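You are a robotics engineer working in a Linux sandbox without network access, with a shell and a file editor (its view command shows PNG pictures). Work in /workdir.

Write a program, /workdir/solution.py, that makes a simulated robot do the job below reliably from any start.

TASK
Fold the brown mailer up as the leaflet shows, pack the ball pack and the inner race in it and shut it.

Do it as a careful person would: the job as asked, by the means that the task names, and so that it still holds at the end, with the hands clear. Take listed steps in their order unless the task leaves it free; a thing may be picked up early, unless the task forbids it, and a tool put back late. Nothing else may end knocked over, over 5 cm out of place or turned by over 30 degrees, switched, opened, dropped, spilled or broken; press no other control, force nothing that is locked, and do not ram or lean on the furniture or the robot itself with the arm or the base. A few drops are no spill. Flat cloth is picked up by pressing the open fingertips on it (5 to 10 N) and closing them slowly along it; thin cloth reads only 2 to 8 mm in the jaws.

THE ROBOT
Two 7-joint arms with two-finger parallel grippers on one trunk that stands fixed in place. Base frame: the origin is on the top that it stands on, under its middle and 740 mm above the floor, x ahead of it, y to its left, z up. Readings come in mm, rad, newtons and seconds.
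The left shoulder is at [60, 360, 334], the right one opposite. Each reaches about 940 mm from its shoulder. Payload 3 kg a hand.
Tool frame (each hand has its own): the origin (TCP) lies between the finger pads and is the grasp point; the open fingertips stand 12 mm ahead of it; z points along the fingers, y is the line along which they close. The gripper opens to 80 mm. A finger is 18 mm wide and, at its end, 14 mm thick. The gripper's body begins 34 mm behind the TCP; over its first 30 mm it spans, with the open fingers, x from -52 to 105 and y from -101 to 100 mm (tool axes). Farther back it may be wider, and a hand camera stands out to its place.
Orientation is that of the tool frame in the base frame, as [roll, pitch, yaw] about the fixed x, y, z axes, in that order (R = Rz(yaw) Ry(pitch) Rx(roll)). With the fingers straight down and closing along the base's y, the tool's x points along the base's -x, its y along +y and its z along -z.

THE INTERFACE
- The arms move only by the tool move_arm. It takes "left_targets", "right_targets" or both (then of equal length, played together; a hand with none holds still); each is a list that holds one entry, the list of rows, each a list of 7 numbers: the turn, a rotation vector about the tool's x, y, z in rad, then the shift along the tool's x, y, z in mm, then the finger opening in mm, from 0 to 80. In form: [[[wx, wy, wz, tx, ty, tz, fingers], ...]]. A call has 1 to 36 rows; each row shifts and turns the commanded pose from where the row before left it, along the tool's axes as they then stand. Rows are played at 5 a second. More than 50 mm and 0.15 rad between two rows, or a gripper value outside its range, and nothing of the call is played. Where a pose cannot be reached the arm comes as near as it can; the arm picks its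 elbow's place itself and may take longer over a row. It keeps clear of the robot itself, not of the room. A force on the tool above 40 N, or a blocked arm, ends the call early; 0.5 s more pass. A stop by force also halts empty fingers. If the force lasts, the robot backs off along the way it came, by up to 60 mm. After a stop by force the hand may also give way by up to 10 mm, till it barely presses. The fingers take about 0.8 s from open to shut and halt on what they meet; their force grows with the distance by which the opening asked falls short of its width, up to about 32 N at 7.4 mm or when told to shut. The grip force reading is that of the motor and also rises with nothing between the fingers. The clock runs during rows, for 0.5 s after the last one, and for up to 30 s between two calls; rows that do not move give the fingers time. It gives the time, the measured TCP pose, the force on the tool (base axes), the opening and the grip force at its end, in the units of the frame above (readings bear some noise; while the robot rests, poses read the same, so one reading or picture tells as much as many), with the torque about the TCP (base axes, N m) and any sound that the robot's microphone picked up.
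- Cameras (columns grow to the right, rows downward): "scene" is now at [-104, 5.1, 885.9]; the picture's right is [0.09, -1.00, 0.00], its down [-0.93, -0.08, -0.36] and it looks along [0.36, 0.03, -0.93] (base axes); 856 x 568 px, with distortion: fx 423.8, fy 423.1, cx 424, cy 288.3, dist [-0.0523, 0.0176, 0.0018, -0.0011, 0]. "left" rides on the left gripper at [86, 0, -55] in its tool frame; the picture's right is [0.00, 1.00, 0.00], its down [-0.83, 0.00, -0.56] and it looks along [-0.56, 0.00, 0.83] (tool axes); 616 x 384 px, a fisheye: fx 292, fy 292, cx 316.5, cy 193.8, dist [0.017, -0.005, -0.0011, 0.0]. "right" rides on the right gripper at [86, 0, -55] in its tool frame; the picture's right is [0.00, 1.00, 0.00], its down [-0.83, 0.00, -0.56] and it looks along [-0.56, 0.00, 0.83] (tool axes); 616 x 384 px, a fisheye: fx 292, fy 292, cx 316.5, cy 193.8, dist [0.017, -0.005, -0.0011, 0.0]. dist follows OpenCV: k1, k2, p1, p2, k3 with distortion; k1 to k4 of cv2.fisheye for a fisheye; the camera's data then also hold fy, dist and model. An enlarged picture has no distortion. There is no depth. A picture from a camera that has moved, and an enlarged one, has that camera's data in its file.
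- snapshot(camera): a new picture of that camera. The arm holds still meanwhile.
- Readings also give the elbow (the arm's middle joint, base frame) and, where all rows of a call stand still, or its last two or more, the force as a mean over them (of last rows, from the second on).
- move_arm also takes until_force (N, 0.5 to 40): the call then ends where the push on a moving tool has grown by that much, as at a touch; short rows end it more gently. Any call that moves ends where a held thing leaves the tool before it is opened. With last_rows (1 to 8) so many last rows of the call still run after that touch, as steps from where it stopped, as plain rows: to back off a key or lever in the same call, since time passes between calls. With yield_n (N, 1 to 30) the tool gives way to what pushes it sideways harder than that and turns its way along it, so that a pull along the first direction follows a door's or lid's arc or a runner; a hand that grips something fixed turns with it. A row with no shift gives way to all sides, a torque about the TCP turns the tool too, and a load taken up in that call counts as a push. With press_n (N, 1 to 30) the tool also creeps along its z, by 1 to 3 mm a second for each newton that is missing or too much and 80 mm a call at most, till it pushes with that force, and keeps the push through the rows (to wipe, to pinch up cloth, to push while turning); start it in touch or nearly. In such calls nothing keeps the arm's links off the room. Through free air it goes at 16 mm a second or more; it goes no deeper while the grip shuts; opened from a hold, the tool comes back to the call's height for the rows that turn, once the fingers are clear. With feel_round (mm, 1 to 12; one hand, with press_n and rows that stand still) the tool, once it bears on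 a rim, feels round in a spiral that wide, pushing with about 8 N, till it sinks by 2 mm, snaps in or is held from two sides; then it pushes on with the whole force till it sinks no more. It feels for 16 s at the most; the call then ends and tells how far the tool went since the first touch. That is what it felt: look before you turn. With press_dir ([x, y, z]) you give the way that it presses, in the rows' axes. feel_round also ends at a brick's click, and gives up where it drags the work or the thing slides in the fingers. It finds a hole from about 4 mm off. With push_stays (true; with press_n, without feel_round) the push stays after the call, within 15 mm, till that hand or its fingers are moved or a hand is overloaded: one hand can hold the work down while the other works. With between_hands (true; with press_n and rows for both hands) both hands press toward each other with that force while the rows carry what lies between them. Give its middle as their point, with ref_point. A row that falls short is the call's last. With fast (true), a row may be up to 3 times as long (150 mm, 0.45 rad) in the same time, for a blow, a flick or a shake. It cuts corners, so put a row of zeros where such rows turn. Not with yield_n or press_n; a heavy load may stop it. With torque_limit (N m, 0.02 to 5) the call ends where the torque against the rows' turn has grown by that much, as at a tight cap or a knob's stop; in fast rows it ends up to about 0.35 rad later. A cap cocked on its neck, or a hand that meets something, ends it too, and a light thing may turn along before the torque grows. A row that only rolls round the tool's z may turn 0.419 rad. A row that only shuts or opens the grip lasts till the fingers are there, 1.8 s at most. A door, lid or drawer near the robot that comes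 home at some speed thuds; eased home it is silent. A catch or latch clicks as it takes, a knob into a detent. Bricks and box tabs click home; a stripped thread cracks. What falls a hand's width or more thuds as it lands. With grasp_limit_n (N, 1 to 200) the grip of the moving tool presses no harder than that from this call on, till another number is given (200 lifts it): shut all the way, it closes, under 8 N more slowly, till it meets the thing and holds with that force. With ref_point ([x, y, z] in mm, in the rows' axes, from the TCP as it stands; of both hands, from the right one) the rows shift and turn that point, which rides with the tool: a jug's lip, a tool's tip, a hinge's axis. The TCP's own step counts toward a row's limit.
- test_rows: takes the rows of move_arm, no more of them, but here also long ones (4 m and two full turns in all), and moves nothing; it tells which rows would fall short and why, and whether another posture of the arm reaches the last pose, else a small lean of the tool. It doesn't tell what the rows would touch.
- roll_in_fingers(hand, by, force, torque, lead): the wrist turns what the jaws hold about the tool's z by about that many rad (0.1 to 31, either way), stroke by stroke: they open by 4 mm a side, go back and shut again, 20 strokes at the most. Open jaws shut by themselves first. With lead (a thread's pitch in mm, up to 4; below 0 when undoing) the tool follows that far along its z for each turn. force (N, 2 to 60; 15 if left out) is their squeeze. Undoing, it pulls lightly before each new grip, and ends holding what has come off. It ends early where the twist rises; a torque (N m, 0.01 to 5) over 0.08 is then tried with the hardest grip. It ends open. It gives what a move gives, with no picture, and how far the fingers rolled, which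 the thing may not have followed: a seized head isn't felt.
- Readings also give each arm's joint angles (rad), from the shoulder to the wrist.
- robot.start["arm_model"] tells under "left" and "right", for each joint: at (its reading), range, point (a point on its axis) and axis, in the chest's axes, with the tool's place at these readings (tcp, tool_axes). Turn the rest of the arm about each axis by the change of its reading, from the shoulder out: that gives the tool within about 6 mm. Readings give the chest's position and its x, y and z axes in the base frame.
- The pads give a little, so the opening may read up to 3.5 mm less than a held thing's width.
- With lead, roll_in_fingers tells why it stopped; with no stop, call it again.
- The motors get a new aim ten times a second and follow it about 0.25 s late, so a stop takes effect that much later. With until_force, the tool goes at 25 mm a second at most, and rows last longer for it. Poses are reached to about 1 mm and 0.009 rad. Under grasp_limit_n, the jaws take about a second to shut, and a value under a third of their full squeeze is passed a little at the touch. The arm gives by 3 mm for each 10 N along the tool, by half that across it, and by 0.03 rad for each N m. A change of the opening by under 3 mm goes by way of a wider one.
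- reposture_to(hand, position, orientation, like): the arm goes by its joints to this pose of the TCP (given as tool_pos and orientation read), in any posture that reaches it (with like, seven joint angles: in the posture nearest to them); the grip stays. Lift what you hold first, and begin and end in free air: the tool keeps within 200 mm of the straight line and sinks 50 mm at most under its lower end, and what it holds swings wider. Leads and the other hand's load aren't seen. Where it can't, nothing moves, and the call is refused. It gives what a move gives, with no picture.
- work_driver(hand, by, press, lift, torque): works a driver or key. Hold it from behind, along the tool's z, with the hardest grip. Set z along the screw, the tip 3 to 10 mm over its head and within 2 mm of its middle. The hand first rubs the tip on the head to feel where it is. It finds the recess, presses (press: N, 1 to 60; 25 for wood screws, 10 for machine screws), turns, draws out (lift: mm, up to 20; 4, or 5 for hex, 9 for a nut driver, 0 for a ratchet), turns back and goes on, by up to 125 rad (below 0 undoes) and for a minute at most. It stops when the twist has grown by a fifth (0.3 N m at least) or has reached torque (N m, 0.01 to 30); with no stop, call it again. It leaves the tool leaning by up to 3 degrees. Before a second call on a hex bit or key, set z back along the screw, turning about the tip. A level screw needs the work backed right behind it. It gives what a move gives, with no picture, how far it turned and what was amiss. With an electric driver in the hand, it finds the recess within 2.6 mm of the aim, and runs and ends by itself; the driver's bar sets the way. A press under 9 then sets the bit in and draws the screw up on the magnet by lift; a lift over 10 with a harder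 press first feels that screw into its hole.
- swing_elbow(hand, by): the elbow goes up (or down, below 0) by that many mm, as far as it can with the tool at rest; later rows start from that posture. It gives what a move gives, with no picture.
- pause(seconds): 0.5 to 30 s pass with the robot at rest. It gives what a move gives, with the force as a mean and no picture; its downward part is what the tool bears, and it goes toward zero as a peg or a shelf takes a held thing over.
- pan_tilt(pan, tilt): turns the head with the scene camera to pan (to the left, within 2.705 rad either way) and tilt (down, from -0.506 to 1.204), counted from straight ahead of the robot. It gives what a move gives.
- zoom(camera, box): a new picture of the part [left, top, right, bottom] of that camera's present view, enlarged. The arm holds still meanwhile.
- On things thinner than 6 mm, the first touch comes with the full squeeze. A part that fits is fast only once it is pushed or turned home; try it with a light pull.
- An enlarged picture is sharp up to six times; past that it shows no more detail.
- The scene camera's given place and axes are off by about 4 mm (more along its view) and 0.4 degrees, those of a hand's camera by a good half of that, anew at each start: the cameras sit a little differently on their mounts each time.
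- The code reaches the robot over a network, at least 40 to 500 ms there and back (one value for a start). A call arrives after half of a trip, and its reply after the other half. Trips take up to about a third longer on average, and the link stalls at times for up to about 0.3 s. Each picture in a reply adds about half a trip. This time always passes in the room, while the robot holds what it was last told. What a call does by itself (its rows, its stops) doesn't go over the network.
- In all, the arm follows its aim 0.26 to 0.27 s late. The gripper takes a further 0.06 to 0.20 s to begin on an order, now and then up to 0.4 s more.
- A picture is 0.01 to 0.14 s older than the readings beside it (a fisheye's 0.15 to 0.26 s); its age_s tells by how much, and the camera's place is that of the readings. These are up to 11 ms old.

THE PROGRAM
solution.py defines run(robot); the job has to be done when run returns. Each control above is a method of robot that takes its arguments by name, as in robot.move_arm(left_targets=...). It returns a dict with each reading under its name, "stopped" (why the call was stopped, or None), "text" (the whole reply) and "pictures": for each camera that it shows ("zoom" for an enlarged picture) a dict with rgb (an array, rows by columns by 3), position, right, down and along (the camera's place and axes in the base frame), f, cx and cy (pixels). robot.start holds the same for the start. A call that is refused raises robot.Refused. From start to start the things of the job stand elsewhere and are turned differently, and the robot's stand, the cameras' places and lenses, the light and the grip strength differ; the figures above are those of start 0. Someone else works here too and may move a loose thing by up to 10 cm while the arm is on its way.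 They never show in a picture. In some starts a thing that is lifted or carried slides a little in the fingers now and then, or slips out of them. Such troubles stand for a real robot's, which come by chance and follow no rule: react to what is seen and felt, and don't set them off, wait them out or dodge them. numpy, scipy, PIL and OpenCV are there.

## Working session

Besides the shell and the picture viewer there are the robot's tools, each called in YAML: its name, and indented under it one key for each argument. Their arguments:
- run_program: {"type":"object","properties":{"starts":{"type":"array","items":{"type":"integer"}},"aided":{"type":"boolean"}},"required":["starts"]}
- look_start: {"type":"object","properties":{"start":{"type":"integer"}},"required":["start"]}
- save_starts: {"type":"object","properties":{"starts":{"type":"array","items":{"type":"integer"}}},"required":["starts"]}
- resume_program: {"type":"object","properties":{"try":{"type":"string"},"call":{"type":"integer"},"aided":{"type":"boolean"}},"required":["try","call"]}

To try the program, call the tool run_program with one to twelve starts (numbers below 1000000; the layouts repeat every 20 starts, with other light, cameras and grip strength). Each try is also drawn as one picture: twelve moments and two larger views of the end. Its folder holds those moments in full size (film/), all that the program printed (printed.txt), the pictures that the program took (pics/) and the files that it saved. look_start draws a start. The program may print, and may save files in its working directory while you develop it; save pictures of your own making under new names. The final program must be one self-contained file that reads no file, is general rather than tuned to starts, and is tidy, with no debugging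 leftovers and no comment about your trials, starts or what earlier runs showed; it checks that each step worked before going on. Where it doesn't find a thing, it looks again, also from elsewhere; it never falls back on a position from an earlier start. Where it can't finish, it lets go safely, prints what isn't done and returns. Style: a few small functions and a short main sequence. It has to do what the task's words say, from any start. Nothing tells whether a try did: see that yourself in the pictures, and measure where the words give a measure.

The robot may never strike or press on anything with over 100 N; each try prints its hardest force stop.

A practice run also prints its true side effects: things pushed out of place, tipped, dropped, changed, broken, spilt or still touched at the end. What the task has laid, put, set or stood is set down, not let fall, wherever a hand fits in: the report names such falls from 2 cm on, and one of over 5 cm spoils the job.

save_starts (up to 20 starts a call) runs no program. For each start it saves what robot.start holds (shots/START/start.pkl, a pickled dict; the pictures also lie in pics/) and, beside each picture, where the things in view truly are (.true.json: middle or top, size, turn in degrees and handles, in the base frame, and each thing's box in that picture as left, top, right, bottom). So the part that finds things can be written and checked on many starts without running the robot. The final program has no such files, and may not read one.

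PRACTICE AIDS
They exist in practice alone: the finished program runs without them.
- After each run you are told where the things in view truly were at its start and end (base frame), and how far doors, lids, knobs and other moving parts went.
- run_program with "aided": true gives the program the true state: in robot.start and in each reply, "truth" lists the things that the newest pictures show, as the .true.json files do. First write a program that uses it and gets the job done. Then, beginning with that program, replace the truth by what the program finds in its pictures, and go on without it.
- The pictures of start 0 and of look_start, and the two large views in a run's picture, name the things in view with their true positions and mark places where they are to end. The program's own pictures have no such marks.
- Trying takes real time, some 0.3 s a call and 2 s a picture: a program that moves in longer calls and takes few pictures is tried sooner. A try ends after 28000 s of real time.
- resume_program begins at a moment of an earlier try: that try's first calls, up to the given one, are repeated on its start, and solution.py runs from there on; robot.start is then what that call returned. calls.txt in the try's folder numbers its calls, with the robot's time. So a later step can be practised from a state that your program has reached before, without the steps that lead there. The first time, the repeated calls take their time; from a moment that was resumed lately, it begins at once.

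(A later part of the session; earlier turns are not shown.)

```bash
cd /workdir/dev; cat job.py
```

```text
from eyes import *

FRONT, SIDE, HEIGHT, LID = 56.5, 93.0, 66.5, 110.5  # half depth, half width and height of the box, depth of its lid


def nudge(arms, box, side, degrees):
    """Pushes one side flap of the flat blank forward by its back edge, so that the blank swings about its other side."""
    hand, blank = -side, box.turned(180)
    edge, pivot = vec(-53.5, 178 * side, 0), vec(-68, -99 * side, 0)
    start = blank.point(edge - 18 * X)
    axes = lean(hand * np.interp(abs(start[1]), [100, 180], [0, 25]), 40)
    tip = fingertip(axes, -Z) - 2.1 * Z
    start = start - tip
    if abs(start[1]) > 180:
        arms.prepare(side, (vec(470, 400 * side, 520), DOWN))
    arms.prepare(hand, (start + vec(170, 0, 130), axes), (start, axes), (start + 200 * X, axes))
    arms.go(hand, (start + 30 * Z, axes, 0), (start + 3 * Z, axes), (start + 3 * Z, axes))
    sag = (arms.aim[hand][0] - arms.pose(hand)[0]) * Z
    way = [blank.point(pivot + rot(Z, -side * a) @ (edge - 5 * X - pivot)) - tip for a in np.linspace(0, degrees, 2 + int(degrees / 3))]
    arms.go(hand, (start + sag + Z, axes), *[(p + sag, axes) for p in (start, *way)], step=9, jolts=5)
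    across = max(side * arms.aim[hand][0][1], 0)
    arms.go(hand, arms.shifted(hand, -6, 0, 12), arms.shifted(hand, 60, 0.7 * across * hand, 190))
    arms.rest(hand, side)


def hold_down(arms, hand, box, point, axes, force, opening=60):
    """Bears on the card with both fingertips."""
    p, axes = box.pose(point, axes)
    p = p - fingertip(axes, -Z)
    arms.prepare(hand, (p + 130 * Z, axes), (p, axes))
    arms.go(hand, (p + 100 * Z, axes, opening), (p + 5 * Z, axes))
    arms.touch_down(hand, 9)
    arms.press(hand, force)


def lift_off(arms, hand):
    arms.holding.discard(hand)
    arms.go(hand, arms.shifted(hand, 0, 0, 12), arms.shifted(hand, 0, 0, 115))


def raise_front_wall(arms, box):
    """One hand holds the blank down; the other gets under the wall where it juts out over the table's edge and swings it over."""
    def behind(angle):
        axes = lean(33 * hand + 0.7 * blank.heading, np.interp(angle, [30, 108], [85, 60]))
        swing = blank.axes @ rot(Y, -angle)
        spot = blank.point(FRONT, 79 * hand, 1.5) + swing @ vec(55, 0, -1.5)
        return spot - fingertip(axes, swing @ vec(-0.2, 0, 1)), axes

    blank = box.turned(180)
    hand = max(NAME, key=lambda h: blank.point(110, 76 * h, 0)[0])
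    hold_down(arms, -hand, blank, (-10, 40 * hand, 3), lean(10 * hand, -10), 24)
    p, axes = behind(0)
    arms.prepare(hand, (p + vec(60, 40 * hand, 130), axes), *map(behind, range(0, 109, 27)))
    arms.go(hand, (p + vec(45, 30 * hand, -10), axes, 0), (p - 8 * Z, axes))
    arms.go(hand, *map(behind, range(0, 109, 4)))
    p, axes = behind(48)
    arms.go(hand, *map(behind, range(100, 40, -8)), (p + vec(50, 30 * hand, 20), axes))
    lift_off(arms, -hand)
    arms.go(hand, arms.shifted(hand, 0, 0, 110))
    arms.rest(hand, -hand)


def places(box, goals):
    """Places in small steps from the box's through the goals."""
    way = [box]
    for goal in goals:
        last, turn = way[-1], (goal.heading - way[-1].heading + 180) % 360 - 180
        count = 1 + int(max(abs(turn) / 4, np.linalg.norm(goal.at - last.at) / 10))
        way += [Place(*(last.at + k * (goal.at - last.at))[:2], last.heading + k * turn) for k in np.arange(1, count + 1) / count]
    return way


def way_out(box, hand, axes):
    """From just over the walls up and forward, clear of the open lid."""
    p = box.point(-55, -60 * hand * box.axes[0, 0], 265)
    return [(p, axes), (p + vec(115, 0, 55), axes)]


def grip_front_wall(arms, eyes, hand, offset, tilt, *goals):
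    """Grips the front wall, offset from its middle, in a posture that suits the goals. A leaning wall comes upright in the fingers."""
    slant = np.clip(88 - eyes.seen["front"], 0, 35)
    height = 39 if tilt < 0 and "back" in eyes.folds else 16 + 23 * np.cos(np.radians(slant))
    box = Place(*eyes.box.point((4.5 - height) * np.tan(np.radians(slant)), 0, 0)[:2], eyes.box.heading)
    way = [place.pose((-FRONT, offset * hand, height), lean(-90 * hand, tilt)) for place in places(box, goals)]
    (p, axes), (last, last_axes) = way[0], way[-1]
    clear = p - 0.35 * slant * box.axes[:, 0]
    before, after = [(clear + 150 * Z, axes)], [(last + 85 * Z, last_axes)]
    if "back" in eyes.folds:
        before, after = way_out(eyes.box, hand, axes)[::-1], after + way_out(goals[-1], hand, last_axes)
    arms.prepare(hand, *before, (clear + 80 * Z, axes), *way[::2], *after)
    arms.go(hand, *before, (clear + 80 * Z, axes, 56), (clear + 10 * Z, axes), (p, axes), (p, axes))
    if not 1 < arms.fingers(hand, 0) < 6:
        raise Failed("the front wall is not in the fingers")
    arms.go(hand, (vec(*p[:2], arms.pose(hand)[0][2] - 1), axes))
    arms.holding.add(hand)
    eyes.box = box


def slide(arms, eyes, hand, *goals):
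    """Takes the gripped box through the goals."""
    p, axes = eyes.box.local(arms.aim[hand][0]), eyes.box.axes.T @ arms.aim[hand][1]
    arms.go(hand, *[place.pose(p + Z, axes) for place in places(eyes.box, goals)], goals[-1].pose(p, axes))
    eyes.box = goals[-1]


def let_go(arms, hand):
    arms.holding.discard(hand)
    p, axes = arms.pose(hand)
    arms.go(hand, *[(p + Z, axes, 70)] * 6)


def leave_at(arms, eyes, hand, *goals):
    slide(arms, eyes, hand, *goals)
    let_go(arms, hand)
    arms.go(hand, arms.shifted(hand, 0, 0, 85), *way_out(eyes.box, hand, arms.aim[hand][1]) * ("back" in eyes.folds))
    arms.rest(hand)


def raise_back_wall(arms, box):
    """The right hand holds the blank down; the left swings the lid up and presses the back wall right over, so that it stays upright."""
    def behind(angle, radius=135, y=118):
        swing, axes = rot(Y, -angle), lean(np.interp(angle, [80, 126], [70, 20]), np.interp(angle, [80, 126, 150], [85, 48, 30]))
        spot = vec(FRONT, y, 1.5) + swing @ vec(radius, 0, -1.5)
        return box.pose(spot - fingertip(axes, swing @ Z), axes)

    hold_down(arms, RIGHT, box, (-24, 10, 3), lean(14, 0), 18)
    over = [*map(behind, range(30, 131, 4)), behind(130, 120, 60), behind(128, 57, 15)]
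    p, axes = behind(0)
    arms.prepare(LEFT, (p + vec(50, 30, 140), axes), behind(0), *over[::5], over[-1])
    arms.go(LEFT, (p + vec(30, 40, -18), axes, 0), (p - 18 * Z, axes))
    arms.go(LEFT, *map(behind, range(0, 89, 4)), *map(behind, range(84, 29, -6)))
    lift_off(arms, RIGHT)
    hold_down(arms, RIGHT, box, (0, -198, 3), lean(90, 0), 26, 72)
    arms.go(LEFT, *over, step=12)
    for deepest in 167, 173:
        flat = [behind(angle, 57 - (angle - 130) / 15, 15) for angle in np.linspace(130, deepest, 28)]
        arms.go(LEFT, *flat, *flat[-1:] * 8)
        arms.go(LEFT, behind(140, 57, 15), behind(128, 57, 15), step=2)
    arms.go(LEFT, *over[:9:-1], step=12)
    arms.go(LEFT, arms.shifted(LEFT, 30, 15, 0), arms.shifted(LEFT, 60, 15, 110))
    lift_off(arms, RIGHT)
    arms.rest(LEFT, RIGHT)


def fold_flap(arms, hand, box, end, crease, height, roll, gap):
    """Sweeps an ear or a wing round, then pinches it back on its panel so that it stays in. end: 1 at the back, -1 at the front."""
    def at(inward, y, opening=0, roll=0):
        """Puts the middle of the fingertips there, counted from the crease."""
        axes = rot(Y, -roll) @ lean(90 * hand, 70)
        return (*box.pose(vec(end * (FRONT - inward), (crease + y) * hand, height) - 12 * axes[:, 2], axes), opening)

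    arms.go(hand, at(-52, 100), at(-52, 70), at(-50, 40))
    arms.go(hand, at(0, 40), at(33, 37), at(36, 20), at(35, 8), step=9)
    arms.go(hand, at(20, 8, 28, roll), at(3, 8, 66, roll), at(3, 8, 66, roll), at(3, -14.5, 66, roll), step=9)
    arms.go(hand, *[at(3, -14.5, opening, roll) for opening in (55, 44, 33, 24, gap, gap, gap)])
    arms.go(hand, at(3, -14.5, 30, roll), at(3, -14.5, 50, roll), at(3, 30, 50, roll), at(3, 100, 0, roll), step=20)


def fold_ears(arms, hand, box):
    arms.prepare(hand, *[box.pose((x, y * hand, z), lean(90 * hand, 70)) for x, y, z in ((-70, 215, 150), (-55, 85, 43), (105, 140, 43))])
    fold_flap(arms, hand, box, -1, 89.5, 38, 0, 10.5)
    fold_flap(arms, hand, box, 1, 89.5, 38, 15, 13)
    arms.go(hand, arms.shifted(hand, 0, 0, 90))


def fold_wing(arms, hand, box):
    arms.prepare(hand, *[box.pose((x, y * hand, z), lean(90 * hand, 70)) for x, y, z in ((105, 215, 190), (105, 135, 126), (20, 80, 126))])
    fold_flap(arms, hand, box, 1, 82.5, 122, 0, 5)
    arms.go(hand, arms.shifted(hand, 0, 0, 70))


def right_back_wall(arms, hand, box):
    """Pushes the back wall upright, so that its ear does not hold the side wall's top up."""
    axes = lean(72 * hand, 70)
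    spots = (100, 215, 150), (100, 180, 40), (72, 78, 40), (FRONT - 2, 78, 40)
    way = [box.pose(vec(x, y * hand, z) - fingertip(axes, -X), axes) for x, y, z in spots]
    arms.prepare(hand, *way)
    arms.go(hand, (*way[1], 0), way[2])
    arms.go(hand, *way[3:] * 3, way[2], step=2)
    arms.go(hand, *way[1::-1])


def straddle(hand, box, y, z, tilt=0, opening=80):
    """The pose over a side wall that puts the middle of the inner fingertip at y, z."""
    axes = rot(X, -hand * tilt) @ DOWN
    return (*box.pose(vec(-6, y * hand, z) - axes @ vec(0, -(7 + opening / 2) * hand, 12), axes), opening)


def roll_side(arms, hand, box):
    """Gets under the flat side flap, stands its outer wall up and rolls its inner wall over the ears."""
    def under(angle):
        spot = vec(0, SIDE, 1.5) + rot(X, angle) @ vec(0, np.interp(angle, [30, 90], [123, 112]), -9)
        return at(*spot[1:], np.interp(angle, [0, 50, 95], [50, 50, 0]), np.interp(angle, [50, 90], [0, 80]))

    at = partial(straddle, hand, box)
    arms.prepare(hand, at(270, 110, 50, 0), at(250, -20, 50, 0), under(0), under(45), under(90), at(50, 80), at(76, 32, 0, 11), at(170, 210))
    arms.go(hand, at(250, -20, 50, 0), at(217, -20, 50, 0), at(217, -14, 50, 0))
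    arms.go(hand, *map(under, range(-4, 96, 4)))
    arms.go(hand, at(85, 113), at(70, 105), at(58, 92), at(52, 78), at(50, 64), step=7)


def gather_side(arms, hand, box):
    """Takes a rolled side flap, which may have sprung open, between the fingers and stands it up."""
    def tipped(angle, off=0):
        return at(*(vec(0, SIDE, 1.5) + rot(X, -angle) @ vec(0, 42 - SIDE, 58.5 + off))[1:], angle, 46)

    at = partial(straddle, hand, box)
    arms.prepare(hand, tipped(55, 130), tipped(55), tipped(0), at(76, 32, 0, 11), at(170, 210))
    arms.go(hand, tipped(55, 40), *map(tipped, range(55, -1, -5)), step=20)


def seat_side(arms, hand, box):
    """Pinches the inner wall to the outer one and presses its tabs into the slots."""
    at = partial(straddle, hand, box)
    arms.go(hand, at(52, 50, 0, 70), at(54, 36, -2, 52), at(57, 26, -4, 36), step=7)
    arms.go(hand, at(66, 26, -4, 23), at(74, 26, -4, 14), at(80, 26, -4, 7), step=2)
    arms.go(hand, *[at(80, 26, -4, 0)] * 4)
    arms.go(hand, at(79, 26, 0, 6.5), at(79, 16, 0, 6.5), step=1)
    arms.fingers(hand, 0)
    arms.fingers(hand, 24)
    arms.go(hand, at(62, 32, 0, 40), at(62, 32, 0, 40), at(62, 130, 0, 40), at(180, 210, 0, 40))


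def lock_side(first_move, arms, hand, box):
    """Rolls a side in till both its tabs have clicked."""
    for move in first_move, gather_side:
        if arms.clicks < 2:
            right_back_wall(arms, hand, box)
            move(arms, hand, box)
            seat_side(arms, hand, box)


def from_foot(item):
    """The hand on the item's side, and the item's distance and direction from that arm's foot."""
    hand = LEFT if item.at[1] > 0 else RIGHT
    x, y, _ = item.at - FOOT * (1, hand, 1)
    return hand, np.hypot(x, y), np.degrees(np.arctan2(y, x))


def around(item, axes, above=0):
    """The pose that has the pads on an item's middle and the fingertips clear of the table, or that much higher."""
    return item.point(0, 0, 9 - 5 * abs(axes[2, 0]) + above - fingertip(axes, -Z)[2]) - axes[:, 2] * (5, 5, 0), axes


def choose_grip(arms, name, item):
    """Azimuth and pitch of the most upright grip that leaves the arm room."""
    def way(azimuth, pitch):
        return [around(item, lean(azimuth, pitch), above) for above in (130, 0)]

    hand, _, direction = from_foot(item)
    tried = []
    for pitch in 12, 25, 40, 55:
        for azimuth in direction + np.arange(-75, 76, 15):
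            skew = abs((item.heading - azimuth + 45) % 90 - 45) * (name == PACK)
            if skew < 26:
                tried.append((arms.plan(hand, way(azimuth, pitch), 24)[1] - skew / 3 - abs(azimuth) / 20, azimuth, pitch))
        if max(tried)[0] > 8:
            break
    for _, *grip in sorted(tried, reverse=True)[:8]:
        if arms.reaches(hand, way(*grip)):
            return grip
    raise Failed(f"the {name} is out of reach")


def carry(arms, eyes, name, axes, way, later=()):
    """Grips an item and sets it down at the end of a way."""
    first = item = eyes.items[name]
    hand = from_foot(item)[0]
    arms.prepare(hand, around(item, axes, 130), around(item, axes), *way, *later)
    for above in 80, 25:
        arms.go(hand, *[(*around(item, axes, above), 80)] * 3, step=25)
        item = eyes.item_below(hand, name)
        if np.linalg.norm(item.at - first.at) > 20:
            raise Failed(f"the {name} has been moved")
    arms.go(hand, around(item, axes, 25))
    if arms.go(hand, around(item, axes), step=5, until_force=8):
        raise Failed("something is under the fingers")
    width = arms.fingers(hand, 0)
    if not 30 < width < 70:
        raise Failed(f"the {name} is not in the fingers")
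    arms.holding.add(hand)
    arms.go(hand, around(item, axes, 14), *way[:-1], step=25, jolts=0.5)
    arms.go(hand, way[-1], step=3, jolts=0.5)
    arms.holding.discard(hand)
    arms.fingers(hand, width + 7)
    eyes.items[name] = Place(*way[-1][0][:2], 0)


def park(arms, eyes, name, azimuth, pitch, y):
    """Takes an item round the arm's foot and sets it down near the table's edge, y to the side, where a steeper hand can take it."""
    hand, distance, direction = from_foot(eyes.items[name])
    _, far, goal = from_foot(Place(min(arms.edge - 40, 345), y * hand, 0))
    stops = [(np.clip(distance, 165, far), k, 14) for k in (0.75, 0.5, 0.25, 0)] + [(far, 0, 12), (far, 0, 0.5)]
    way = []
    for radius, k, above in stops:
        spot = FOOT * (1, hand, 1) + radius * rot(Z, goal + k * (direction - goal))[:, 0]
        way.append(around(Place(*spot[:2], 0), lean(goal + k * (azimuth - goal), pitch), above))
    carry(arms, eyes, name, lean(azimuth, pitch), way)
    arms.go(hand, (*arms.aim[hand], 80), *[arms.shifted(hand, 0, 0, z) for z in (0, 0, 50)], arms.shifted(hand, 60, -20 * hand, 150))
    arms.rest(hand)


def lay_in(arms, eyes, name, azimuth, pitch, y):
    """Carries an item low over the table to the box, lifts it over the side wall and sets it down at y."""
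    box, hand = eyes.box, from_foot(eyes.items[name])[0]
    way = [box.pose((10, 195 * hand, 48), lean(0, 8))]
    way += [box.pose((-15, *spot), DOWN) for spot in ((150 * hand, 113), (y, 113), (y, 47), (y, 37))]
    out = box.pose((-15, y, 120), DOWN), *way_out(box, hand, way[-1][1])
    carry(arms, eyes, name, lean(azimuth, pitch), way, out)
    arms.go(hand, *out)
    arms.rest(hand)


def on_lid(box, angle, along, out, turn):
    """A point of the lid, closed by angle, and the axes of a hand that closes across the lid's crease, turned forward by turn."""
    return box.pose(vec(FRONT, 0, HEIGHT) + rot(Y, -angle) @ vec(out, 0, along), rot(Y, -turn) @ lean(-90, 0))


def crease_tuck(arms, hand, box):
    """Grips the upright tuck and bends it forward."""
    way = [on_lid(box, 0, LID + 48 * np.cos(a), -48 * np.sin(a), np.degrees(a)) for a in np.radians(np.linspace(0, 88, 15))]
    p, axes = way[0]
    arms.prepare(hand, (p + 70 * Z, axes), *way[::7], on_lid(box, 0, LID + 10, -110, 88))
    arms.go(hand, (p + 40 * Z, axes, 50), (p, axes))
    if not 1 < arms.fingers(hand, 0) < 6:
        raise Failed("the tuck is not in the fingers")
    arms.holding.add(hand)
    arms.go(hand, *way, *way[-1:] * 3)
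    arms.holding.discard(hand)
    arms.go(hand, *way[-2:6:-1])
    arms.fingers(hand, 40)
    arms.go(hand, arms.shifted(hand, -60 * arms.aim[hand][1][:, 2]))
    arms.rest(hand)


def shut_lid(arms, hand, box, start):
    """Takes the tuck's crease between the fingers, leads the tuck in behind the front wall, pushes the lid home and squares the wall."""
    def at(angle, along, out, opening, turn=None):
        """Puts the inner edge of the rear fingertip there."""
        p, axes = on_lid(box, angle, along, out, angle if turn is None else turn)
        return p - axes @ vec(0, opening / 2, 12), axes, opening

    wedge = [at(start, LID + 2 + 43 * np.cos(a), 60 - 43 * np.sin(a), 46) for a in np.radians(np.linspace(10, 90, 11))]
    wedge += [at(start, 103, 13, 42), at(start, 97, 7, 36), at(start, 96, 1.5, 30)]
    swing = [at(angle, 96, 1.5, 30) for angle in np.linspace(start, 64, 17)]
    home = [at(64 + k / 2, 96, 1.5, 30, 64 - 4 * k) for k in range(1, 17)] + [at(angle, 96, 1.5, 30, 0) for angle in range(74, 93)]
    square = [at(92, 96, 1.5, 38, turn) for turn in range(0, 26, 5)] + [at(92, 96, out, 38, 25) for out in (0.5, -0.5, -1.5, -2.5)]
    square += [at(92, 96, -2.5, opening, 25) for opening in (34, 30, 26, 23, 19, 19, 19, 23, 30)]
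    arms.prepare(hand, at(start, 215, 52, 46), wedge[-1], swing[8], swing[-1], home[-1])
    arms.go(hand, at(start, 170, 52, 46))
    for way in wedge, swing, home, square:
        arms.go(hand, *way, step=7)
    arms.go(hand, arms.shifted(hand, 0, 0, 20), step=3)
    arms.go(hand, arms.shifted(hand, 0, 0, 170))
    arms.rest(hand)


def withdraw(arms):
    """Sets down what is held, lets go and brings the hands to rest."""
    for hand in sorted(NAME, key=lambda h: h in arms.holding):
        with suppress(Failed, arms.robot.Refused):
            if arms.opening[hand] == 0 and arms.read(hand, "finger_gap") > 25:
                arms.touch_down(hand, arms.pose(hand)[0][2] - 10, 4)
        with suppress(Failed, arms.robot.Refused):
            if arms.pose(hand)[0][2] < 280:
                let_go(arms, hand)
                p, axes = arms.shifted(hand, -70 * arms.aim[hand][1][:, 2])
                arms.go(hand, (p, axes), (vec(max(p[0], 270), p[1], max(p[2], 290 if abs(p[1]) < 200 else 180)), axes))
        with suppress(Failed, arms.robot.Refused):
            arms.rest(hand)
```

```bash
cd /workdir/dev; cat main.py; cat drive.py; cat ../solution.py; cat lg.sh
```

```text
from job import *

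# Each step looks first. It returns True where nothing is left to do, and else acts, to be called again.


def survey(arms, eyes):
    arms.rest(LEFT, RIGHT)
    eyes.survey()
    return True


def item_aside(arms, eyes, name):
    item = eyes.item(name)
    if abs(item.at[1]) > 325:
        return True
    park(arms, eyes, name, *choose_grip(arms, name, item), 345)


def blank_to_edge(arms, eyes):
    """Walks the flat blank forward till its front wall juts out over the table's edge."""
    box = eyes.card()
    askew, short = box.turned(180).heading, arms.edge - 130 - box.point(68, 0, 0)[0]
    if short < 18 and abs(askew) < 9:
        return True
    beyond = np.clip((np.degrees(short / 99) - abs(askew)) / 2, 0, 24)
    nudge(arms, box, LEFT if askew > 0 else RIGHT, abs(askew) + (beyond if beyond > 5 else 2 * beyond))


def front_wall_up(arms, eyes):
    """Raises the front wall and turns the blank round by it, so that the lid juts out in turn."""
    box, x = eyes.card(), arms.edge - 80
    if abs(box.heading) < 12:
        return True
    if abs(box.heading) > 165:
        raise_front_wall(arms, box)
        box = eyes.card({"front": 53})
    end = np.interp(arms.edge, [350, 400, 450], [265, 294, 320])
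    goals = Place(x, 0, 170), Place(x, -30, 135), Place(x, -70, 90), Place(x - 10, -30, 45), Place(end, 0, 12), Place(end, 285 - 0.8 * end, 0)
    goals = [goal for goal in goals if goal.heading < box.heading % 360]
    grip_front_wall(arms, eyes, RIGHT, 42, -10, *goals)
    leave_at(arms, eyes, RIGHT, *goals)


def back_wall_up(arms, eyes):
    box = eyes.card({"back": 5}, {"back": 45}, {"back": 90, ("back ear", LEFT): -35, ("back ear", RIGHT): -35})
    if eyes.seen["back"] > 82:
        return True
    raise_back_wall(arms, box)


def at_side(arms, eyes, hand, offset, tilt, work):
    """One hand holds the box by its front wall, with a side over the table's edge, while the other works there."""
    station, home = Place(arms.edge - 48, 15 * hand, -28 * hand), Place(min(arms.edge - 52, 335), 0, 0)
    grip_front_wall(arms, eyes, -hand, offset, tilt, station, home)
    slide(arms, eyes, -hand, station)
    work(arms, hand, station)
    arms.rest(hand)
    leave_at(arms, eyes, -hand, home)


def ears_in(arms, eyes, hand):
    eyes.card()
    if ("front ear", hand) in eyes.folds:
        return True
    at_side(arms, eyes, hand, 25, 10, fold_ears)
    eyes.folds.update({("front ear", hand): 86, ("back ear", hand): 86})


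def side_locked(arms, eyes, hand):
    outer, top, inner = ("outer", hand), ("top", hand), ("inner", hand)
    eyes.card({outer: 0, top: 0, inner: 0}, {outer: 45, top: 0, inner: 0}, {outer: 51, top: 38, inner: 65},
              {outer: 90, top: 82, inner: 98, "front": 88})
    if eyes.folds[outer] < 90:
        arms.clicks = 0
    if arms.clicks >= 2:
        return True
    at_side(arms, eyes, hand, 64, -10, partial(lock_side, gather_side if eyes.folds[top] else roll_side))


def item_in(arms, eyes, name, other):
    box, item = eyes.card(), eyes.item(name)
    if np.all(abs(box.local(item.at)[:2]) < (FRONT, SIDE)):
        return True
    azimuth, pitch = choose_grip(arms, name, item)
    if pitch > 25:
        park(arms, eyes, name, azimuth, pitch, 250)
    else:
        lay_in(arms, eyes, name, azimuth, pitch, -27 * np.sign(box.local(eyes.items[other].at)[1]))


def wing_in(arms, eyes, hand):
    eyes.card({("wing", hand): 0}, {("wing", hand): 93})
    if eyes.seen["wing", hand] > 82:
        return True
    at_side(arms, eyes, hand, 8, -10, fold_wing)


def box_sideways(arms, eyes):
    if abs(eyes.card().heading - 115) < 12:
        return True
    goal = Place(min(arms.edge - 55, 320), 0, 115)
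    grip_front_wall(arms, eyes, RIGHT, 8, -10, goal)
    leave_at(arms, eyes, RIGHT, goal)


def tuck_creased(arms, eyes):
    crease_tuck(arms, RIGHT, eyes.card())
    return True


def lid_shut(arms, eyes):
    box = eyes.card({"lid": 0, "tuck": 35}, {"lid": 50, "tuck": 65}, {"lid": 90, "tuck": 88})
    if eyes.seen["lid"] > 85:
        return True
    shut_lid(arms, RIGHT, box, np.clip(eyes.seen["lid"], 0, 60) * (eyes.folds["lid"] > 0))


STEPS = [("find the mailer", survey),
         ("move the inner race aside", item_aside, RACE),
         ("move the ball pack aside", item_aside, PACK),
         ("bring the blank to the table's edge", blank_to_edge),
         ("raise the front wall", front_wall_up),
         ("raise the back wall", back_wall_up),
         ("fold the left ears in", ears_in, LEFT),
         ("fold the right ears in", ears_in, RIGHT),
         ("lock the left side wall", side_locked, LEFT),
         ("lock the right side wall", side_locked, RIGHT),
         ("pack the inner race", item_in, RACE, PACK),
         ("pack the ball pack", item_in, PACK, RACE),
         ("fold the right wing", wing_in, RIGHT),
         ("fold the left wing", wing_in, LEFT),
         ("turn the box", box_sideways),
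         ("crease the tuck", tuck_creased),
         ("shut the lid", lid_shut)]


def achieve(arms, eyes, what, step, *arguments):
    """Calls a step till it finds nothing left to do. Returns whether it came to that."""
    for _ in range(8):
        try:
            if step(arms, eyes, *arguments):
                return True
        except (Failed, arms.robot.Refused) as trouble:
            print(f"{what}: {trouble}")
            withdraw(arms)
    return False


def run(robot):
    arms = Arms(robot)
    eyes = Eyes(arms)
    for done, step in enumerate(STEPS):
        if not achieve(arms, eyes, *step):
            print("Not done:", "; ".join(what for what, *_ in STEPS[done:]))
            return
    print("The mailer is folded, packed and shut.")
import sys,os,traceback; sys.path.insert(0,'/workdir/dev')
from job import *
import job, core, lib
np.set_printoptions(precision=1,suppress=True,linewidth=200)
class Spy:
    """logs each call"""
    chunk=0
    def __init__(s,robot,level=1): s.r=robot; s.start=robot.start; s.n=0; s.Refused=robot.Refused; s.level=level; s.last=robot.start
    def __getattr__(s,name):
        f=getattr(s.r,name)
        if name=='test_rows': return f
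        def call(**kw):
            keys=[k for k in kw if k.endswith('_targets')]
            if name=='move_arm' and s.chunk and len(kw[keys[0]][0])>s.chunk and 'press_n' not in kw and 'until_force' not in kw:
                for i in range(0,len(kw[keys[0]][0]),s.chunk):
                    r=call(**{**kw,**{k:[kw[k][0][i:i+s.chunk]] for k in keys}})
                    if r['stopped']: break
                return r
            r=f(**kw); s.n+=1; s.last=r
            st=[x.name for x in traceback.extract_stack() if x.filename.endswith('job.py')]; ln=[x.lineno for x in traceback.extract_stack() if x.filename.endswith('job.py')]
            hs=[h for h in ('left','right') if h+'_targets' in kw or kw.get('hand')==h]
            t=' '.join('%s p%s F%s g%.1f %s'%(h[0],np.round(r[h+'_tool_pos'],1).tolist(),str(np.round(r[h+'_force']).astype(int).tolist())+('T%.2f'%np.linalg.norm(r[h+'_wrist_torque']) if np.linalg.norm(r.get(h+'_wrist_torque',0))>0.15 else ''),r[h+'_finger_gap'],np.round(r[h+'_joint angles'],1).tolist() if name!='move_arm' else '') for h in hs).replace(', ',',')
            txt=r.get('text','') or ''; snd=[l[:200] for l in txt.split('\n') if l.strip() and not l.startswith(('time','left_','right_','chest','head pan','stopped','truth','{','[',' ','left joints','right joints','stops so far')) and name!='snapshot']
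            with open('log.txt','a') as o: print(s.n,'%.0f'%r.get('time',0),name[:4],'%s:%s'%(st[-1][:12],ln[-1]) if st else '',t,(r.get('stopped') or '')[:75],*snd,'|',brief(r),file=o)
            return r
        return call
SH={'front wall':'F','back wall':'B','lid':'L','tuck':'T','tuck flap':'T','front ear':'fe','back ear':'be','outer wall':'o','wall top':'t','inner wall':'i','lid wing':'w'}
def brief(r):
    T=lib.truth(r); out=[]
    for n,t in T.items():
        if 'now' in t and abs(t['now'])>=2.5:
            w=n.split(); out.append((w[0][0]+SH.get(' '.join(w[1:]),n) if w[0] in('left','right') else SH.get(n,n))+'%.0f'%t['now'])
    b=T.get('base')
    return ' '.join(out)+(' @%.0f,%.0f,%.0f y%.0f t%.0f'%(*b['centre'],b['yaw']%360,b['tilt']) if b else '')
EDGE={}
import json,vision
class TrueEyes:
    def __init__(s,arms,edge=400): s.arms=arms; s.edge=edge; s.k=0
    def shot(s,camera,zoom=None):
        r=s.arms.robot.zoom(camera=camera,box=zoom) if zoom else s.arms.robot.snapshot(camera=camera)
        pic=r['pictures']['zoom' if zoom else camera]; s.k+=1; name='look%03d'%s.k
        tag='/'.join(x.name for x in traceback.extract_stack() if x.filename.endswith(('job.py','stages.py','drive.py')) and x.name!='shot')
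        lib.save(name+'.png',pic['rgb'])
        meta={k:(v.tolist() if hasattr(v,'tolist') else v) for k,v in pic.items() if k!='rgb'}
        meta.update(tag=tag,camera=camera,zoom=zoom,truth=r.get('truth'),joints={NAME[h]:s.arms.read(h,'joint angles').tolist() for h in NAME},gaps={NAME[h]:float(s.arms.read(h,'finger_gap')) for h in NAME})
        json.dump(meta,open(name+'.json','w')); return r
    def flat_blank(s):
        r=s.shot('scene'); T=lib.truth(r); flat=max([abs(t.get('now',0)) for t in T.values()])<3
        px=vision.project(r['pictures']['scene'],np.array([[x,y,0] for x in(-60 if flat else 60,700) for y in(-330,330)]))
        s.shot('scene',[int(v) for v in(*px.min(0),*px.max(0))])
        if 'base' not in T: raise Failed('no base seen')
        B=lib.fitbox(r) if flat else lib.truebox(r)
        return Place(B.o[0],B.o[1],np.degrees(np.arctan2(B.R[1,0],B.R[0,0])))
    def calibrate(s):
        b=s.flat_blank()
        for az in 0,180:
            axes=lean(az,30); s.arms.prepare(RIGHT,(vec(320,0,360)-axes@vec(86,0,-55),axes)); s.shot('right')
        rest(s.arms,RIGHT)
    def aside(s,hand):
        s.arms.prepare(hand,(vec(370,310*hand,220),lean(0,45))); r=s.shot(NAME[hand]); rest(s.arms,hand); return r
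    def item(s,name):
        T=lib.truth(s.shot('scene'))
        if name not in T: T=lib.truth(s.aside(LEFT if name=='ball pack' else RIGHT))
        t=T[name]; return Place(*t['centre'][:2],t['yaw'])
    def item_below(s,hand,name,item):
        t=lib.truth(s.shot(NAME[hand])).get(name)
        if t and np.hypot(*(item.at[:2]-t['centre'][:2]))>2: print('MOVED',name,item.at,t['centre'])
        return Place(*t['centre'][:2],t['yaw']) if t else item
    def box(s): return s.flat_blank().turned(180)

def begin(robot,edge=400):
    if 'arm_model' not in robot.start:
        import pickle; robot.start['arm_model']=pickle.load(open('/workdir/shots/0/start.pkl','rb'))['arm_model']
    arms=Arms(Spy(robot))
    for h in NAME:
        if arms.opening[h]<5: arms.opening[h]=0
    return arms,TrueEyes(arms,edge)
import sys; sys.path.insert(0,'/workdir/dev')
from stages import *
from starts import S
def up(arms):
    for h in NAME: arms.go(h,(vec(*arms.aim[h][0][:2],330),arms.aim[h][1],80)); rest(arms,h)
def run(robot):
    arms,eyes=begin(robot)
    try:
        rest(arms,LEFT,RIGHT); b=eyes.flat_blank(); n=min(S,key=lambda i:np.linalg.norm(S[i][0].at-b.at)+abs(S[i][0].heading-b.heading)); print('layout',n)
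        if n in (1,12): VAR['press']=((164,),)
        eyes.calibrate(); eyes.aside(LEFT); eyes.aside(RIGHT)
        try: clear_table(arms,eyes)
        except Failed as e: print('FAILED',e); up(arms)
        bring_to_edge(arms,eyes); walls(arms,eyes)
        side(arms,eyes,LEFT,35); side(arms,eyes,RIGHT,0,PACK)
        packing(arms,eyes)
        wing(arms,eyes,RIGHT); wing(arms,eyes,LEFT,Place(320,0,0),SHUT)
        arms.robot.chunk=6
        closing(arms,eyes)
        arms.robot.pause(seconds=3)
    except Failed as e: print('FAILED',e)
    eyes.box()
#!/bin/bash
# lg.sh [from] [to] : log of the newest run (Q=1 keeps joint angles)
d=${D:-$(ls -d /workdir/runs/* | tail -1)}; echo $d; sed -n "${1:-1},${2:-\$}p" $d/log.txt | { [ -n "$Q" ] && cat || sed 's/ \[[-0-9.,]*\]//'; } | sed 's/stopped in //; s/the force on the tool//; s/ move / /; s/  */ /g' | cut -c1-260
```

```bash
cd /workdir/dev; cat lib.py | head -80; cat looks.py; cat starts.py; ls ../runs | tail -12; ls ../runs/$(ls ../runs | tail -1) | head -30
```

```text
import numpy as np, json, pickle, cv2
from scipy.spatial.transform import Rotation as Rot, Slerp
np.set_printoptions(precision=1, suppress=True, linewidth=160)
A=np.array
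def unit(v):
    v=A(v,float); return v/np.linalg.norm(v)
def frame(z,y=None,x=None):
    z=unit(z)
    if y is not None:
        y=A(y,float); y=unit(y-z*(y@z)); x=np.cross(y,z)
    else:
        x=A(x,float); x=unit(x-z*(x@z)); y=np.cross(z,x)
    return np.column_stack([x,y,z])
def rot(axis,deg): return Rot.from_rotvec(unit(axis)*np.radians(deg)).as_matrix()
DOWN=frame([0,0,-1],[0,1,0])
HANDS=('left','right')
class Bot:
    def __init__(s,robot):
        s.robot=robot; s.r=robot.start; s.cmd={}; s.gap={}
        for h in HANDS:
            s.cmd[h]=s.pose(h); s.gap[h]=float(np.clip(s.r[h+'_finger_gap'],0,80))
    def pose(s,h): return A(s.r[h+'_tool_pos'],float), Rot.from_euler('xyz',s.r[h+'_orientation']).as_matrix()
    def force(s,h): return A(s.r[h+'_force'])
    def rows(s,h,poses,gaps):
        p,R=s.cmd[h]; out=[]
        for (q,Q),g in zip(poses,gaps):
            out.append([*Rot.from_matrix(R.T@Q).as_rotvec(),*(R.T@(q-p)),float(g)]); p,R=q,Q
        return [[float(v) for v in r] for r in out]
    def line(s,h,p,R=None,step=40,turn=0.13,n=None,start=None):
        p0,R0=start or s.cmd[h]; p=A(p,float); R=R0 if R is None else R
        w=Rot.from_matrix(R0.T@R).as_rotvec()
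        n=n or max(1,int(np.ceil(max(np.linalg.norm(p-p0)/step,np.linalg.norm(w)/turn))))
        return [(p0+(p-p0)*k/n,R0@Rot.from_rotvec(w*k/n).as_matrix()) for k in range(1,n+1)]
    def play(s,paths,gaps=None,**kw):
        gaps=gaps or {}
        n=max(len(v) for v in paths.values())
        for k in range(0,n,36):
            args={}
            for h,P in paths.items():
                P=list(P)+[P[-1]]*(n-len(P))
                g=gaps.get(h,s.gap[h]); g=list(g)+[g[-1]]*(n-len(g)) if np.ndim(g) else [g]*n
                args[h+'_targets']=[s.rows(h,P[k:k+36],g[k:k+36])]
                s.cmd[h]=P[k:k+36][-1]; s.gap[h]=g[k:k+36][-1]
            for h in HANDS:
                if h not in paths: s.cmd[h]=s.pose(h)
            s.r=s.robot.move_arm(**args,**kw)
            if 'press_n' in kw:
                for h in paths: s.cmd[h]=s.pose(h)
            if s.r['stopped']:
                if 'as much as was asked' not in s.r['stopped']: print('STOPPED',s.r['stopped'][:90])
                for h in paths: s.cmd[h]=s.pose(h)
                break
        return s.r
    def go(s,h,p,R=None,gap=None,step=40,turn=0.13,**kw):
        return s.play({h:s.line(h,p,R,step,turn)},{} if gap is None else {h:gap},**kw)
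    def show(s,tag=''):
        for h in HANDS:
            p,R=s.pose(h); q,Q=s.cmd[h]
            print(tag,h,p,'err',p-q,'%.1f'%np.degrees(Rot.from_matrix(R.T@Q).magnitude()),'F',s.force(h),'gap',s.r[h+'_finger_gap'],'q',np.round(s.r[h+'_joint angles'],2).tolist())
def project(c,X):
    d=A(X,float)-A(c['position']); x,y,z=d@A(c['right']),d@A(c['down']),d@A(c['along'])
    k=c.get('dist'); fy=c.get('fy',c['f'])
    if c.get('model')=='fisheye':
        r=np.hypot(x,y)+1e-9; t=np.arctan2(r,z); td=t*(1+k[0]*t**2+k[1]*t**4+k[2]*t**6+k[3]*t**8); u,v=x/r*td,y/r*td
    else:
        u,v=x/z,y/z
        if k is not None:
            r2=u*u+v*v; m=1+k[0]*r2+k[1]*r2**2+k[4]*r2**3
            u,v=u*m+2*k[2]*u*v+k[3]*(r2+2*u*u), v*m+k[2]*(r2+2*v*v)+2*k[3]*u*v
    return np.stack([u*c['f']+c['cx'],v*fy+c['cy']],-1)
def ray(c,uv):
    uv=A(uv,float); K=A([[c['f'],0,c['cx']],[0,c.get('fy',c['f']),c['cy']],[0,0,1]]); P=uv.reshape(-1,1,2)
    if c.get('model')=='fisheye': n=cv2.fisheye.undistortPoints(P,K,A(c['dist'],float))
    else: n=cv2.undistortPoints(P,K,A(c.get('dist',np.zeros(5)),float))
    n=n.reshape(uv.shape); return n[...,:1]*A(c['right'])+n[...,1:]*A(c['down'])+A(c['along'])
def onplane(c,uv,z):
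    d=ray(c,uv); P=A(c['position']); return P+d*((z-P[2])/d[...,2:])
def load(path):
    j=json.load(open(path+'.json')); j['rgb']=cv2.imread(path+'.png')[...,::-1].copy(); return j
def save(name,rgb): cv2.imwrite(name,np.ascontiguousarray(rgb[...,::-1]))
import glob,json,sys
from vision import *
import lib
def load(f):
    p=lib.load(f[:-5]); p['file']=f[len('/workdir/runs/'):-5]; p['T']=lib.truth(p) if p.get('truth') else {}; return p
def run_looks(d): return [load(f) for f in sorted(glob.glob(d+'/look*.json'))]
RUNS=sorted(glob.glob('/workdir/runs/05[01]_start*'))
def sheet(ims,cols,w,out='/workdir/pics/m.png'):
    ims=[cv2.resize(np.ascontiguousarray(i),(w,int(w*ims[0].shape[0]/ims[0].shape[1])),interpolation=cv2.INTER_AREA) for i in ims]
    ims+=[ims[0]*0]*(-len(ims)%cols); lib.save(out,np.vstack([np.hstack(ims[i:i+cols]) for i in range(0,len(ims),cols)]))
def true_box(p):
    B=lib.fitbox(p,lib.PIV); return Place(B.o[0],B.o[1],np.degrees(np.arctan2(B.R[1,0],B.R[0,0]))+180)
TN={'front wall':'front','back wall':'back','lid':'lid','tuck flap':'tuck'}
for n,s in (('left',1),('right',-1)):
    TN.update({n+' front ear':('front ear',s),n+' back ear':('back ear',s),n+' outer wall':('outer',s),n+' wall top':('top',s),n+' inner wall':('inner',s),n+' lid wing':('wing',s)})
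def true_folds(p): return {TN[n]:t['now'] for n,t in p['T'].items() if n in TN}
def err(b,t): return np.r_[(b.at-t.at)[:2],(b.heading-t.heading+180)%360-180]
np.set_printoptions(precision=1,suppress=True,linewidth=200)
_run_looks=run_looks
def run_looks(d):
    L=_run_looks(d); known={}
    for p in L:
        known.update({n:t for n,t in p['T'].items() if n in TN}); p['K']=dict(known)
    return L
def true_folds(p): return {TN[n]:t['now'] for n,t in p.get('K',p['T']).items() if n in TN}
import json
from core import *
S={}
for i in range(20):
    T={t['name']:t for t in json.load(open(f'/workdir/shots/{i}/pics/000_scene.true.json'))['things']}
    for c in ('left','right'):
        for t in json.load(open(f'/workdir/shots/{i}/pics/000_{c}.true.json'))['things']: T.setdefault(t['name'],t)
    b=T['brown mailer']; S[i]=(Place(*b['centre'][:2],b['yaw']-90),T.get('ball pack'),T.get('inner race'))
if __name__=='__main__':
    for i,(b,p,r) in S.items():
        s=1 if b.heading>0 else -1
        print(i,b.at[:2],b.heading,'push',b.point(-60,180*s,0)[:2].round(),'pack',p and (p['centre'][:2],p['yaw']),p and b.local(vec(*p['centre']))[:2].round(),'race',r and r['centre'][:2],r and b.local(vec(*r['centre']))[:2].round())
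050_start27
050_start32
050_start35
050_start70
051_start25
051_start28
051_start33
051_start38
051_start39
051_start41
051_start47
051_start52
calls.txt
film
film.png
log.txt
look001.json
look001.png
look002.json
look002.png
look003.json
look003.png
look004.json
look004.png
look005.json
look005.png
look006.json
look006.png
look007.json
look007.png
look008.json
look008.png
look009.json
look009.png
look010.json
look010.png
look011.json
look011.png
look012.json
look012.png
look013.json
look013.png
```

```bash
cd /workdir/dev; cat g15.py; cat ghost.py | head -120; cat mont.py
```

```text
"""dry run of all steps with made-up eyes"""
from main import *
import main, job, ghost, core, sys
from ghost import Ghost,Track
EDGE=float(sys.argv[1]); Track.quiet=len(sys.argv)<3
G=Ghost(); G.pan_tilt=lambda **k:0; ghost.EDGE=EDGE
class E(Eyes):
    n={}
    def scene(s): pass
    def from_hand(s,h): pass
    def survey(s):
        for w in ((320, -200, 340), (300, 70, 340), (320, 0, 360, 180)): s.from_above(RIGHT,*w)
        s.arms.rest(RIGHT); s.arms.edge=EDGE; s.box=Place(EDGE-62,0,183); list(s.views(s.box))
        s.items={RACE:Place(224,-289,0),PACK:Place(225,319,93)}
    def card(s,*ch):
        G.thick=3
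        if ch:
            key=str(ch); s.n[key]=s.n.get(key,0)+1; s.folds={**s.folds,**ch[0 if s.n[key]==1 else -1]}
            if len(ch)==4 and s.n[key]>1: s.arms.clicks=2
        s.seen=dict(s.folds); return s.box
    def item(s,n): return s.items[n]
    def item_below(s,h,n): G.thick=40; return s.items[n]
main.Eyes=E
mv=G.move_arm
def move(**k):
    if k.get('until_force')==8: k.pop('until_force')
    return mv(**k)
G.move_arm=move
cg=main.choose_grip
def cg2(a,n,i): r=cg(a,n,i); print(n,i.at.round(),np.round(r)); return r
main.choose_grip=cg2
run(G); print(G.T.worst)
"""kinematic dry run: min-norm arm tracking, clearances, choice of postures"""
from kin import *
from post import family
import traceback
def step(h,q,p,R):
    for i in range(8):
        F=frames(h,q); e=np.r_[(p-F[-1][:3,3])/300,Rot.from_matrix(R@F[-1][:3,:3].T).as_rotvec()]
        if abs(e).max()<1e-3: break
        J=jac(h,F); q=q+J.T@np.linalg.solve(J@J.T+1e-4*np.eye(6),e)
    return q,abs(e).max()*300
def spheres(h,q):
    F=frames(h,q); o=[T[:3,3] for T in F]; S=[]
    seg=lambda a,b,r,n:[(*(a+(b-a)*t),r) for t in np.linspace(0,1,n)]
    S+=seg(o[1],o[2],65,4)[1:]+[(*(o[3]+s*35*F[3][:3,2]),65) for s in(-1,1)]
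    k=o[4]-384*F[4][:3,2]; S+=seg(k,o[4]-200*F[4][:3,2],60,3)+seg(o[4]-200*F[4][:3,2]+70*F[4][:3,1],o[4]+70*F[4][:3,1],48,4)+[(*o[4],55)]
    S+=seg(o[6]-35*F[6][:3,2],o[6]+90*F[6][:3,2],48,3); T=F[-1]
    S+=[(*(T@[x,y,z,1])[:3],r) for x,y,z,r in[(0,-78,-62,28),(0,78,-62,28),(0,-30,-65,30),(0,30,-65,30),(94,0,-66,24),(-35,0,-63,22),(0,0,-8,18)]]
    return A(S)
def clear(h,q):
    S=spheres(h,q); P,r=S[:,:3],S[:,3]; c={}
    c['wall']=(535-abs(P[:,1])-r).min(); c['mast']=(np.hypot(P[:,0],P[:,1])-55-r).min(); c['leaflet']=np.maximum(P[:,0]+96-r,P[:,2]-r-400).min()
    c['table']=np.maximum(P[:-7,2]-r[:-7],P[:-7,0]-r[:-7]-412).min()
    for b in HANDS:
        d=P[5:]-BASE[b]; d[:,2]-=np.clip(d[:,2],0,333); c['base'+b[0]]=(np.linalg.norm(d,axis=1)-r[5:]-85).min()
    m=np.minimum(q-LO,HI-q); c['q%d'%(m.argmin()+1)]=m.min()*150-10
    return c
def apart(qs):
    a,b=spheres('left',qs['left']),spheres('right',qs['right']); return (np.linalg.norm(a[:,None,:3]-b[:,:3],axis=2)-a[:,None,3]-b[:,3]).min()
START=pickle.load(open('/workdir/shots/0/start.pkl','rb'))
import core
EDGE=400
CH={n:core.Chain(START,h) for h,n in core.NAME.items()}
def where():
    st=[x for x in traceback.extract_stack() if x.filename.endswith('job.py')]; return '/'.join('%s:%d'%(x.name[:10],x.lineno) for x in st[-2:])
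class Track:
    lim=15; was={}; quiet=False
    def __init__(s): s.q={h:A(START[h+'_joint angles']) for h in HANDS}; s.bad={}; s.worst={}
    def note(s,h,err=0):
        o='left' if h=='right' else 'right'; c={k:v.min() for k,v in CH[h].gaps(s.q[h][None],(*CH[o].balls(s.q[o][None]),EDGE)).items()}; c['err']=100-err*50
        for k,v in c.items():
            if v<s.lim: s.bad[h[0]+' '+k]=min(s.bad.get(h[0]+' '+k,99),round(v))
    def row(s,h,p,R): s.q[h],err=step(h,s.q[h],p,R); s.note(h,err)
    def joint_way(s,h,p,R,like):
        q0=s.q[h]; q1,err=step(h,A(like),p,R); P0=fk(h,q0)[0]; out=[]; dev=0
        for t in np.linspace(0,1,15)[1:]:
            s.q[h]=q0+(q1-q0)*t; s.note(h,err); out.append(fk(h,s.q[h])); dev=max(dev,np.linalg.norm(out[-1][0]-P0-(p-P0)*t))
        if dev>70: s.bad['astray']=round(dev)
        return out
    def fill(s,r):
        for k,v in s.bad.items():
            if k!='astray' and v<s.worst.get(k,(99,))[0]: s.worst[k]=(v,where().split('/')[-1])
        bad=s.bad; s.bad={k:v for k,v in bad.items() if v<s.was.get(k,99)-4}; s.was=bad
        if s.bad and not s.quiet: print('  [arm]',where(),s.bad,{h[0]:s.q[h].round(1).tolist() for h in HANDS if any(k[0]==h[0] for k in s.bad)})
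        s.bad={}
        r.update({h+'_joint angles':s.q[h] for h in HANDS}); r['arm_model']=START['arm_model']; r['chest position']=START['chest position']; return r
class Ghost:
    thick=3
    class Refused(Exception): pass
    def __init__(s):
        s.T=Track(); s.cmd={h:fk(h,s.T.q[h]) for h in HANDS}; s.gap={h:80 for h in HANDS}; s.start=s.reply()
    def reply(s,why=None):
        r={'stopped':why,'text':'','pictures':{},'time':0}
        for h in HANDS: r.update({h+'_tool_pos':s.cmd[h][0],h+'_orientation':Rot.from_matrix(s.cmd[h][1]).as_euler('xyz'),h+'_force':np.zeros(3),h+'_wrist_torque':np.zeros(3),h+'_finger_gap':max(s.gap[h],s.thick)})
        return s.T.fill(r)
    def move_arm(s,left_targets=None,right_targets=None,until_force=None,**kw):
        rows={h:t[0] for h,t in (('left',left_targets),('right',right_targets)) if t}; n=len(next(iter(rows.values())))
        for k in range(n//2 if until_force else n):
            for h in rows:
                r=A(rows[h][k]); p,R=s.cmd[h]; s.cmd[h]=(p+R@r[3:6],R@Rot.from_rotvec(r[:3]).as_matrix()); s.gap[h]=r[6]; s.T.row(h,*s.cmd[h])
        return s.reply('as much as was asked' if until_force else None)
    def reposture_to(s,hand,position,orientation,like=None):
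        s.cmd[hand]=(A(position),Rot.from_euler('xyz',orientation).as_matrix()); s.T.joint_way(hand,*s.cmd[hand],like); return s.reply()
    def snapshot(s,camera): return s.reply()
    def test_rows(s,**kw): return {'text':'every row is in reach'}
    def pause(s,seconds): return s.reply()
import sys,glob
from PIL import Image, ImageDraw
def mont(fs,cols=3,w=616,out='/workdir/pics/m.png'):
    ims=[Image.open(f).convert('RGB') for f in fs]; h=int(w*0.665)
    W=Image.new('RGB',(w*min(cols,len(ims)),h*((len(ims)+cols-1)//cols)))
    for j,(f,im) in enumerate(zip(fs,ims)):
        im=im.resize((w,int(w*im.size[1]/im.size[0])),Image.LANCZOS); ImageDraw.Draw(im).text((4,4),f.split('/')[-1],fill='yellow'); W.paste(im,((j%cols)*w,(j//cols)*h))
    W.save(out)
if __name__=='__main__':
    run=sorted(glob.glob('/workdir/runs/%s*'%(sys.argv[1] if len(sys.argv)>1 and sys.argv[1]!='-' else '')))[-1]
    fs=[f for f in sorted(glob.glob(run+'/pics/*.png')) if not f.split('/')[-1].startswith('000')]
    if len(sys.argv)>2 and sys.argv[2]!='-': fs=eval('fs[%s]'%sys.argv[2]) if ':' in sys.argv[2] else [fs[int(i)] for i in sys.argv[2].split(',')]
    mont(fs,int(sys.argv[3]) if len(sys.argv)>3 else 3,int(sys.argv[4]) if len(sys.argv)>4 else 520); print(run,len(fs))
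```

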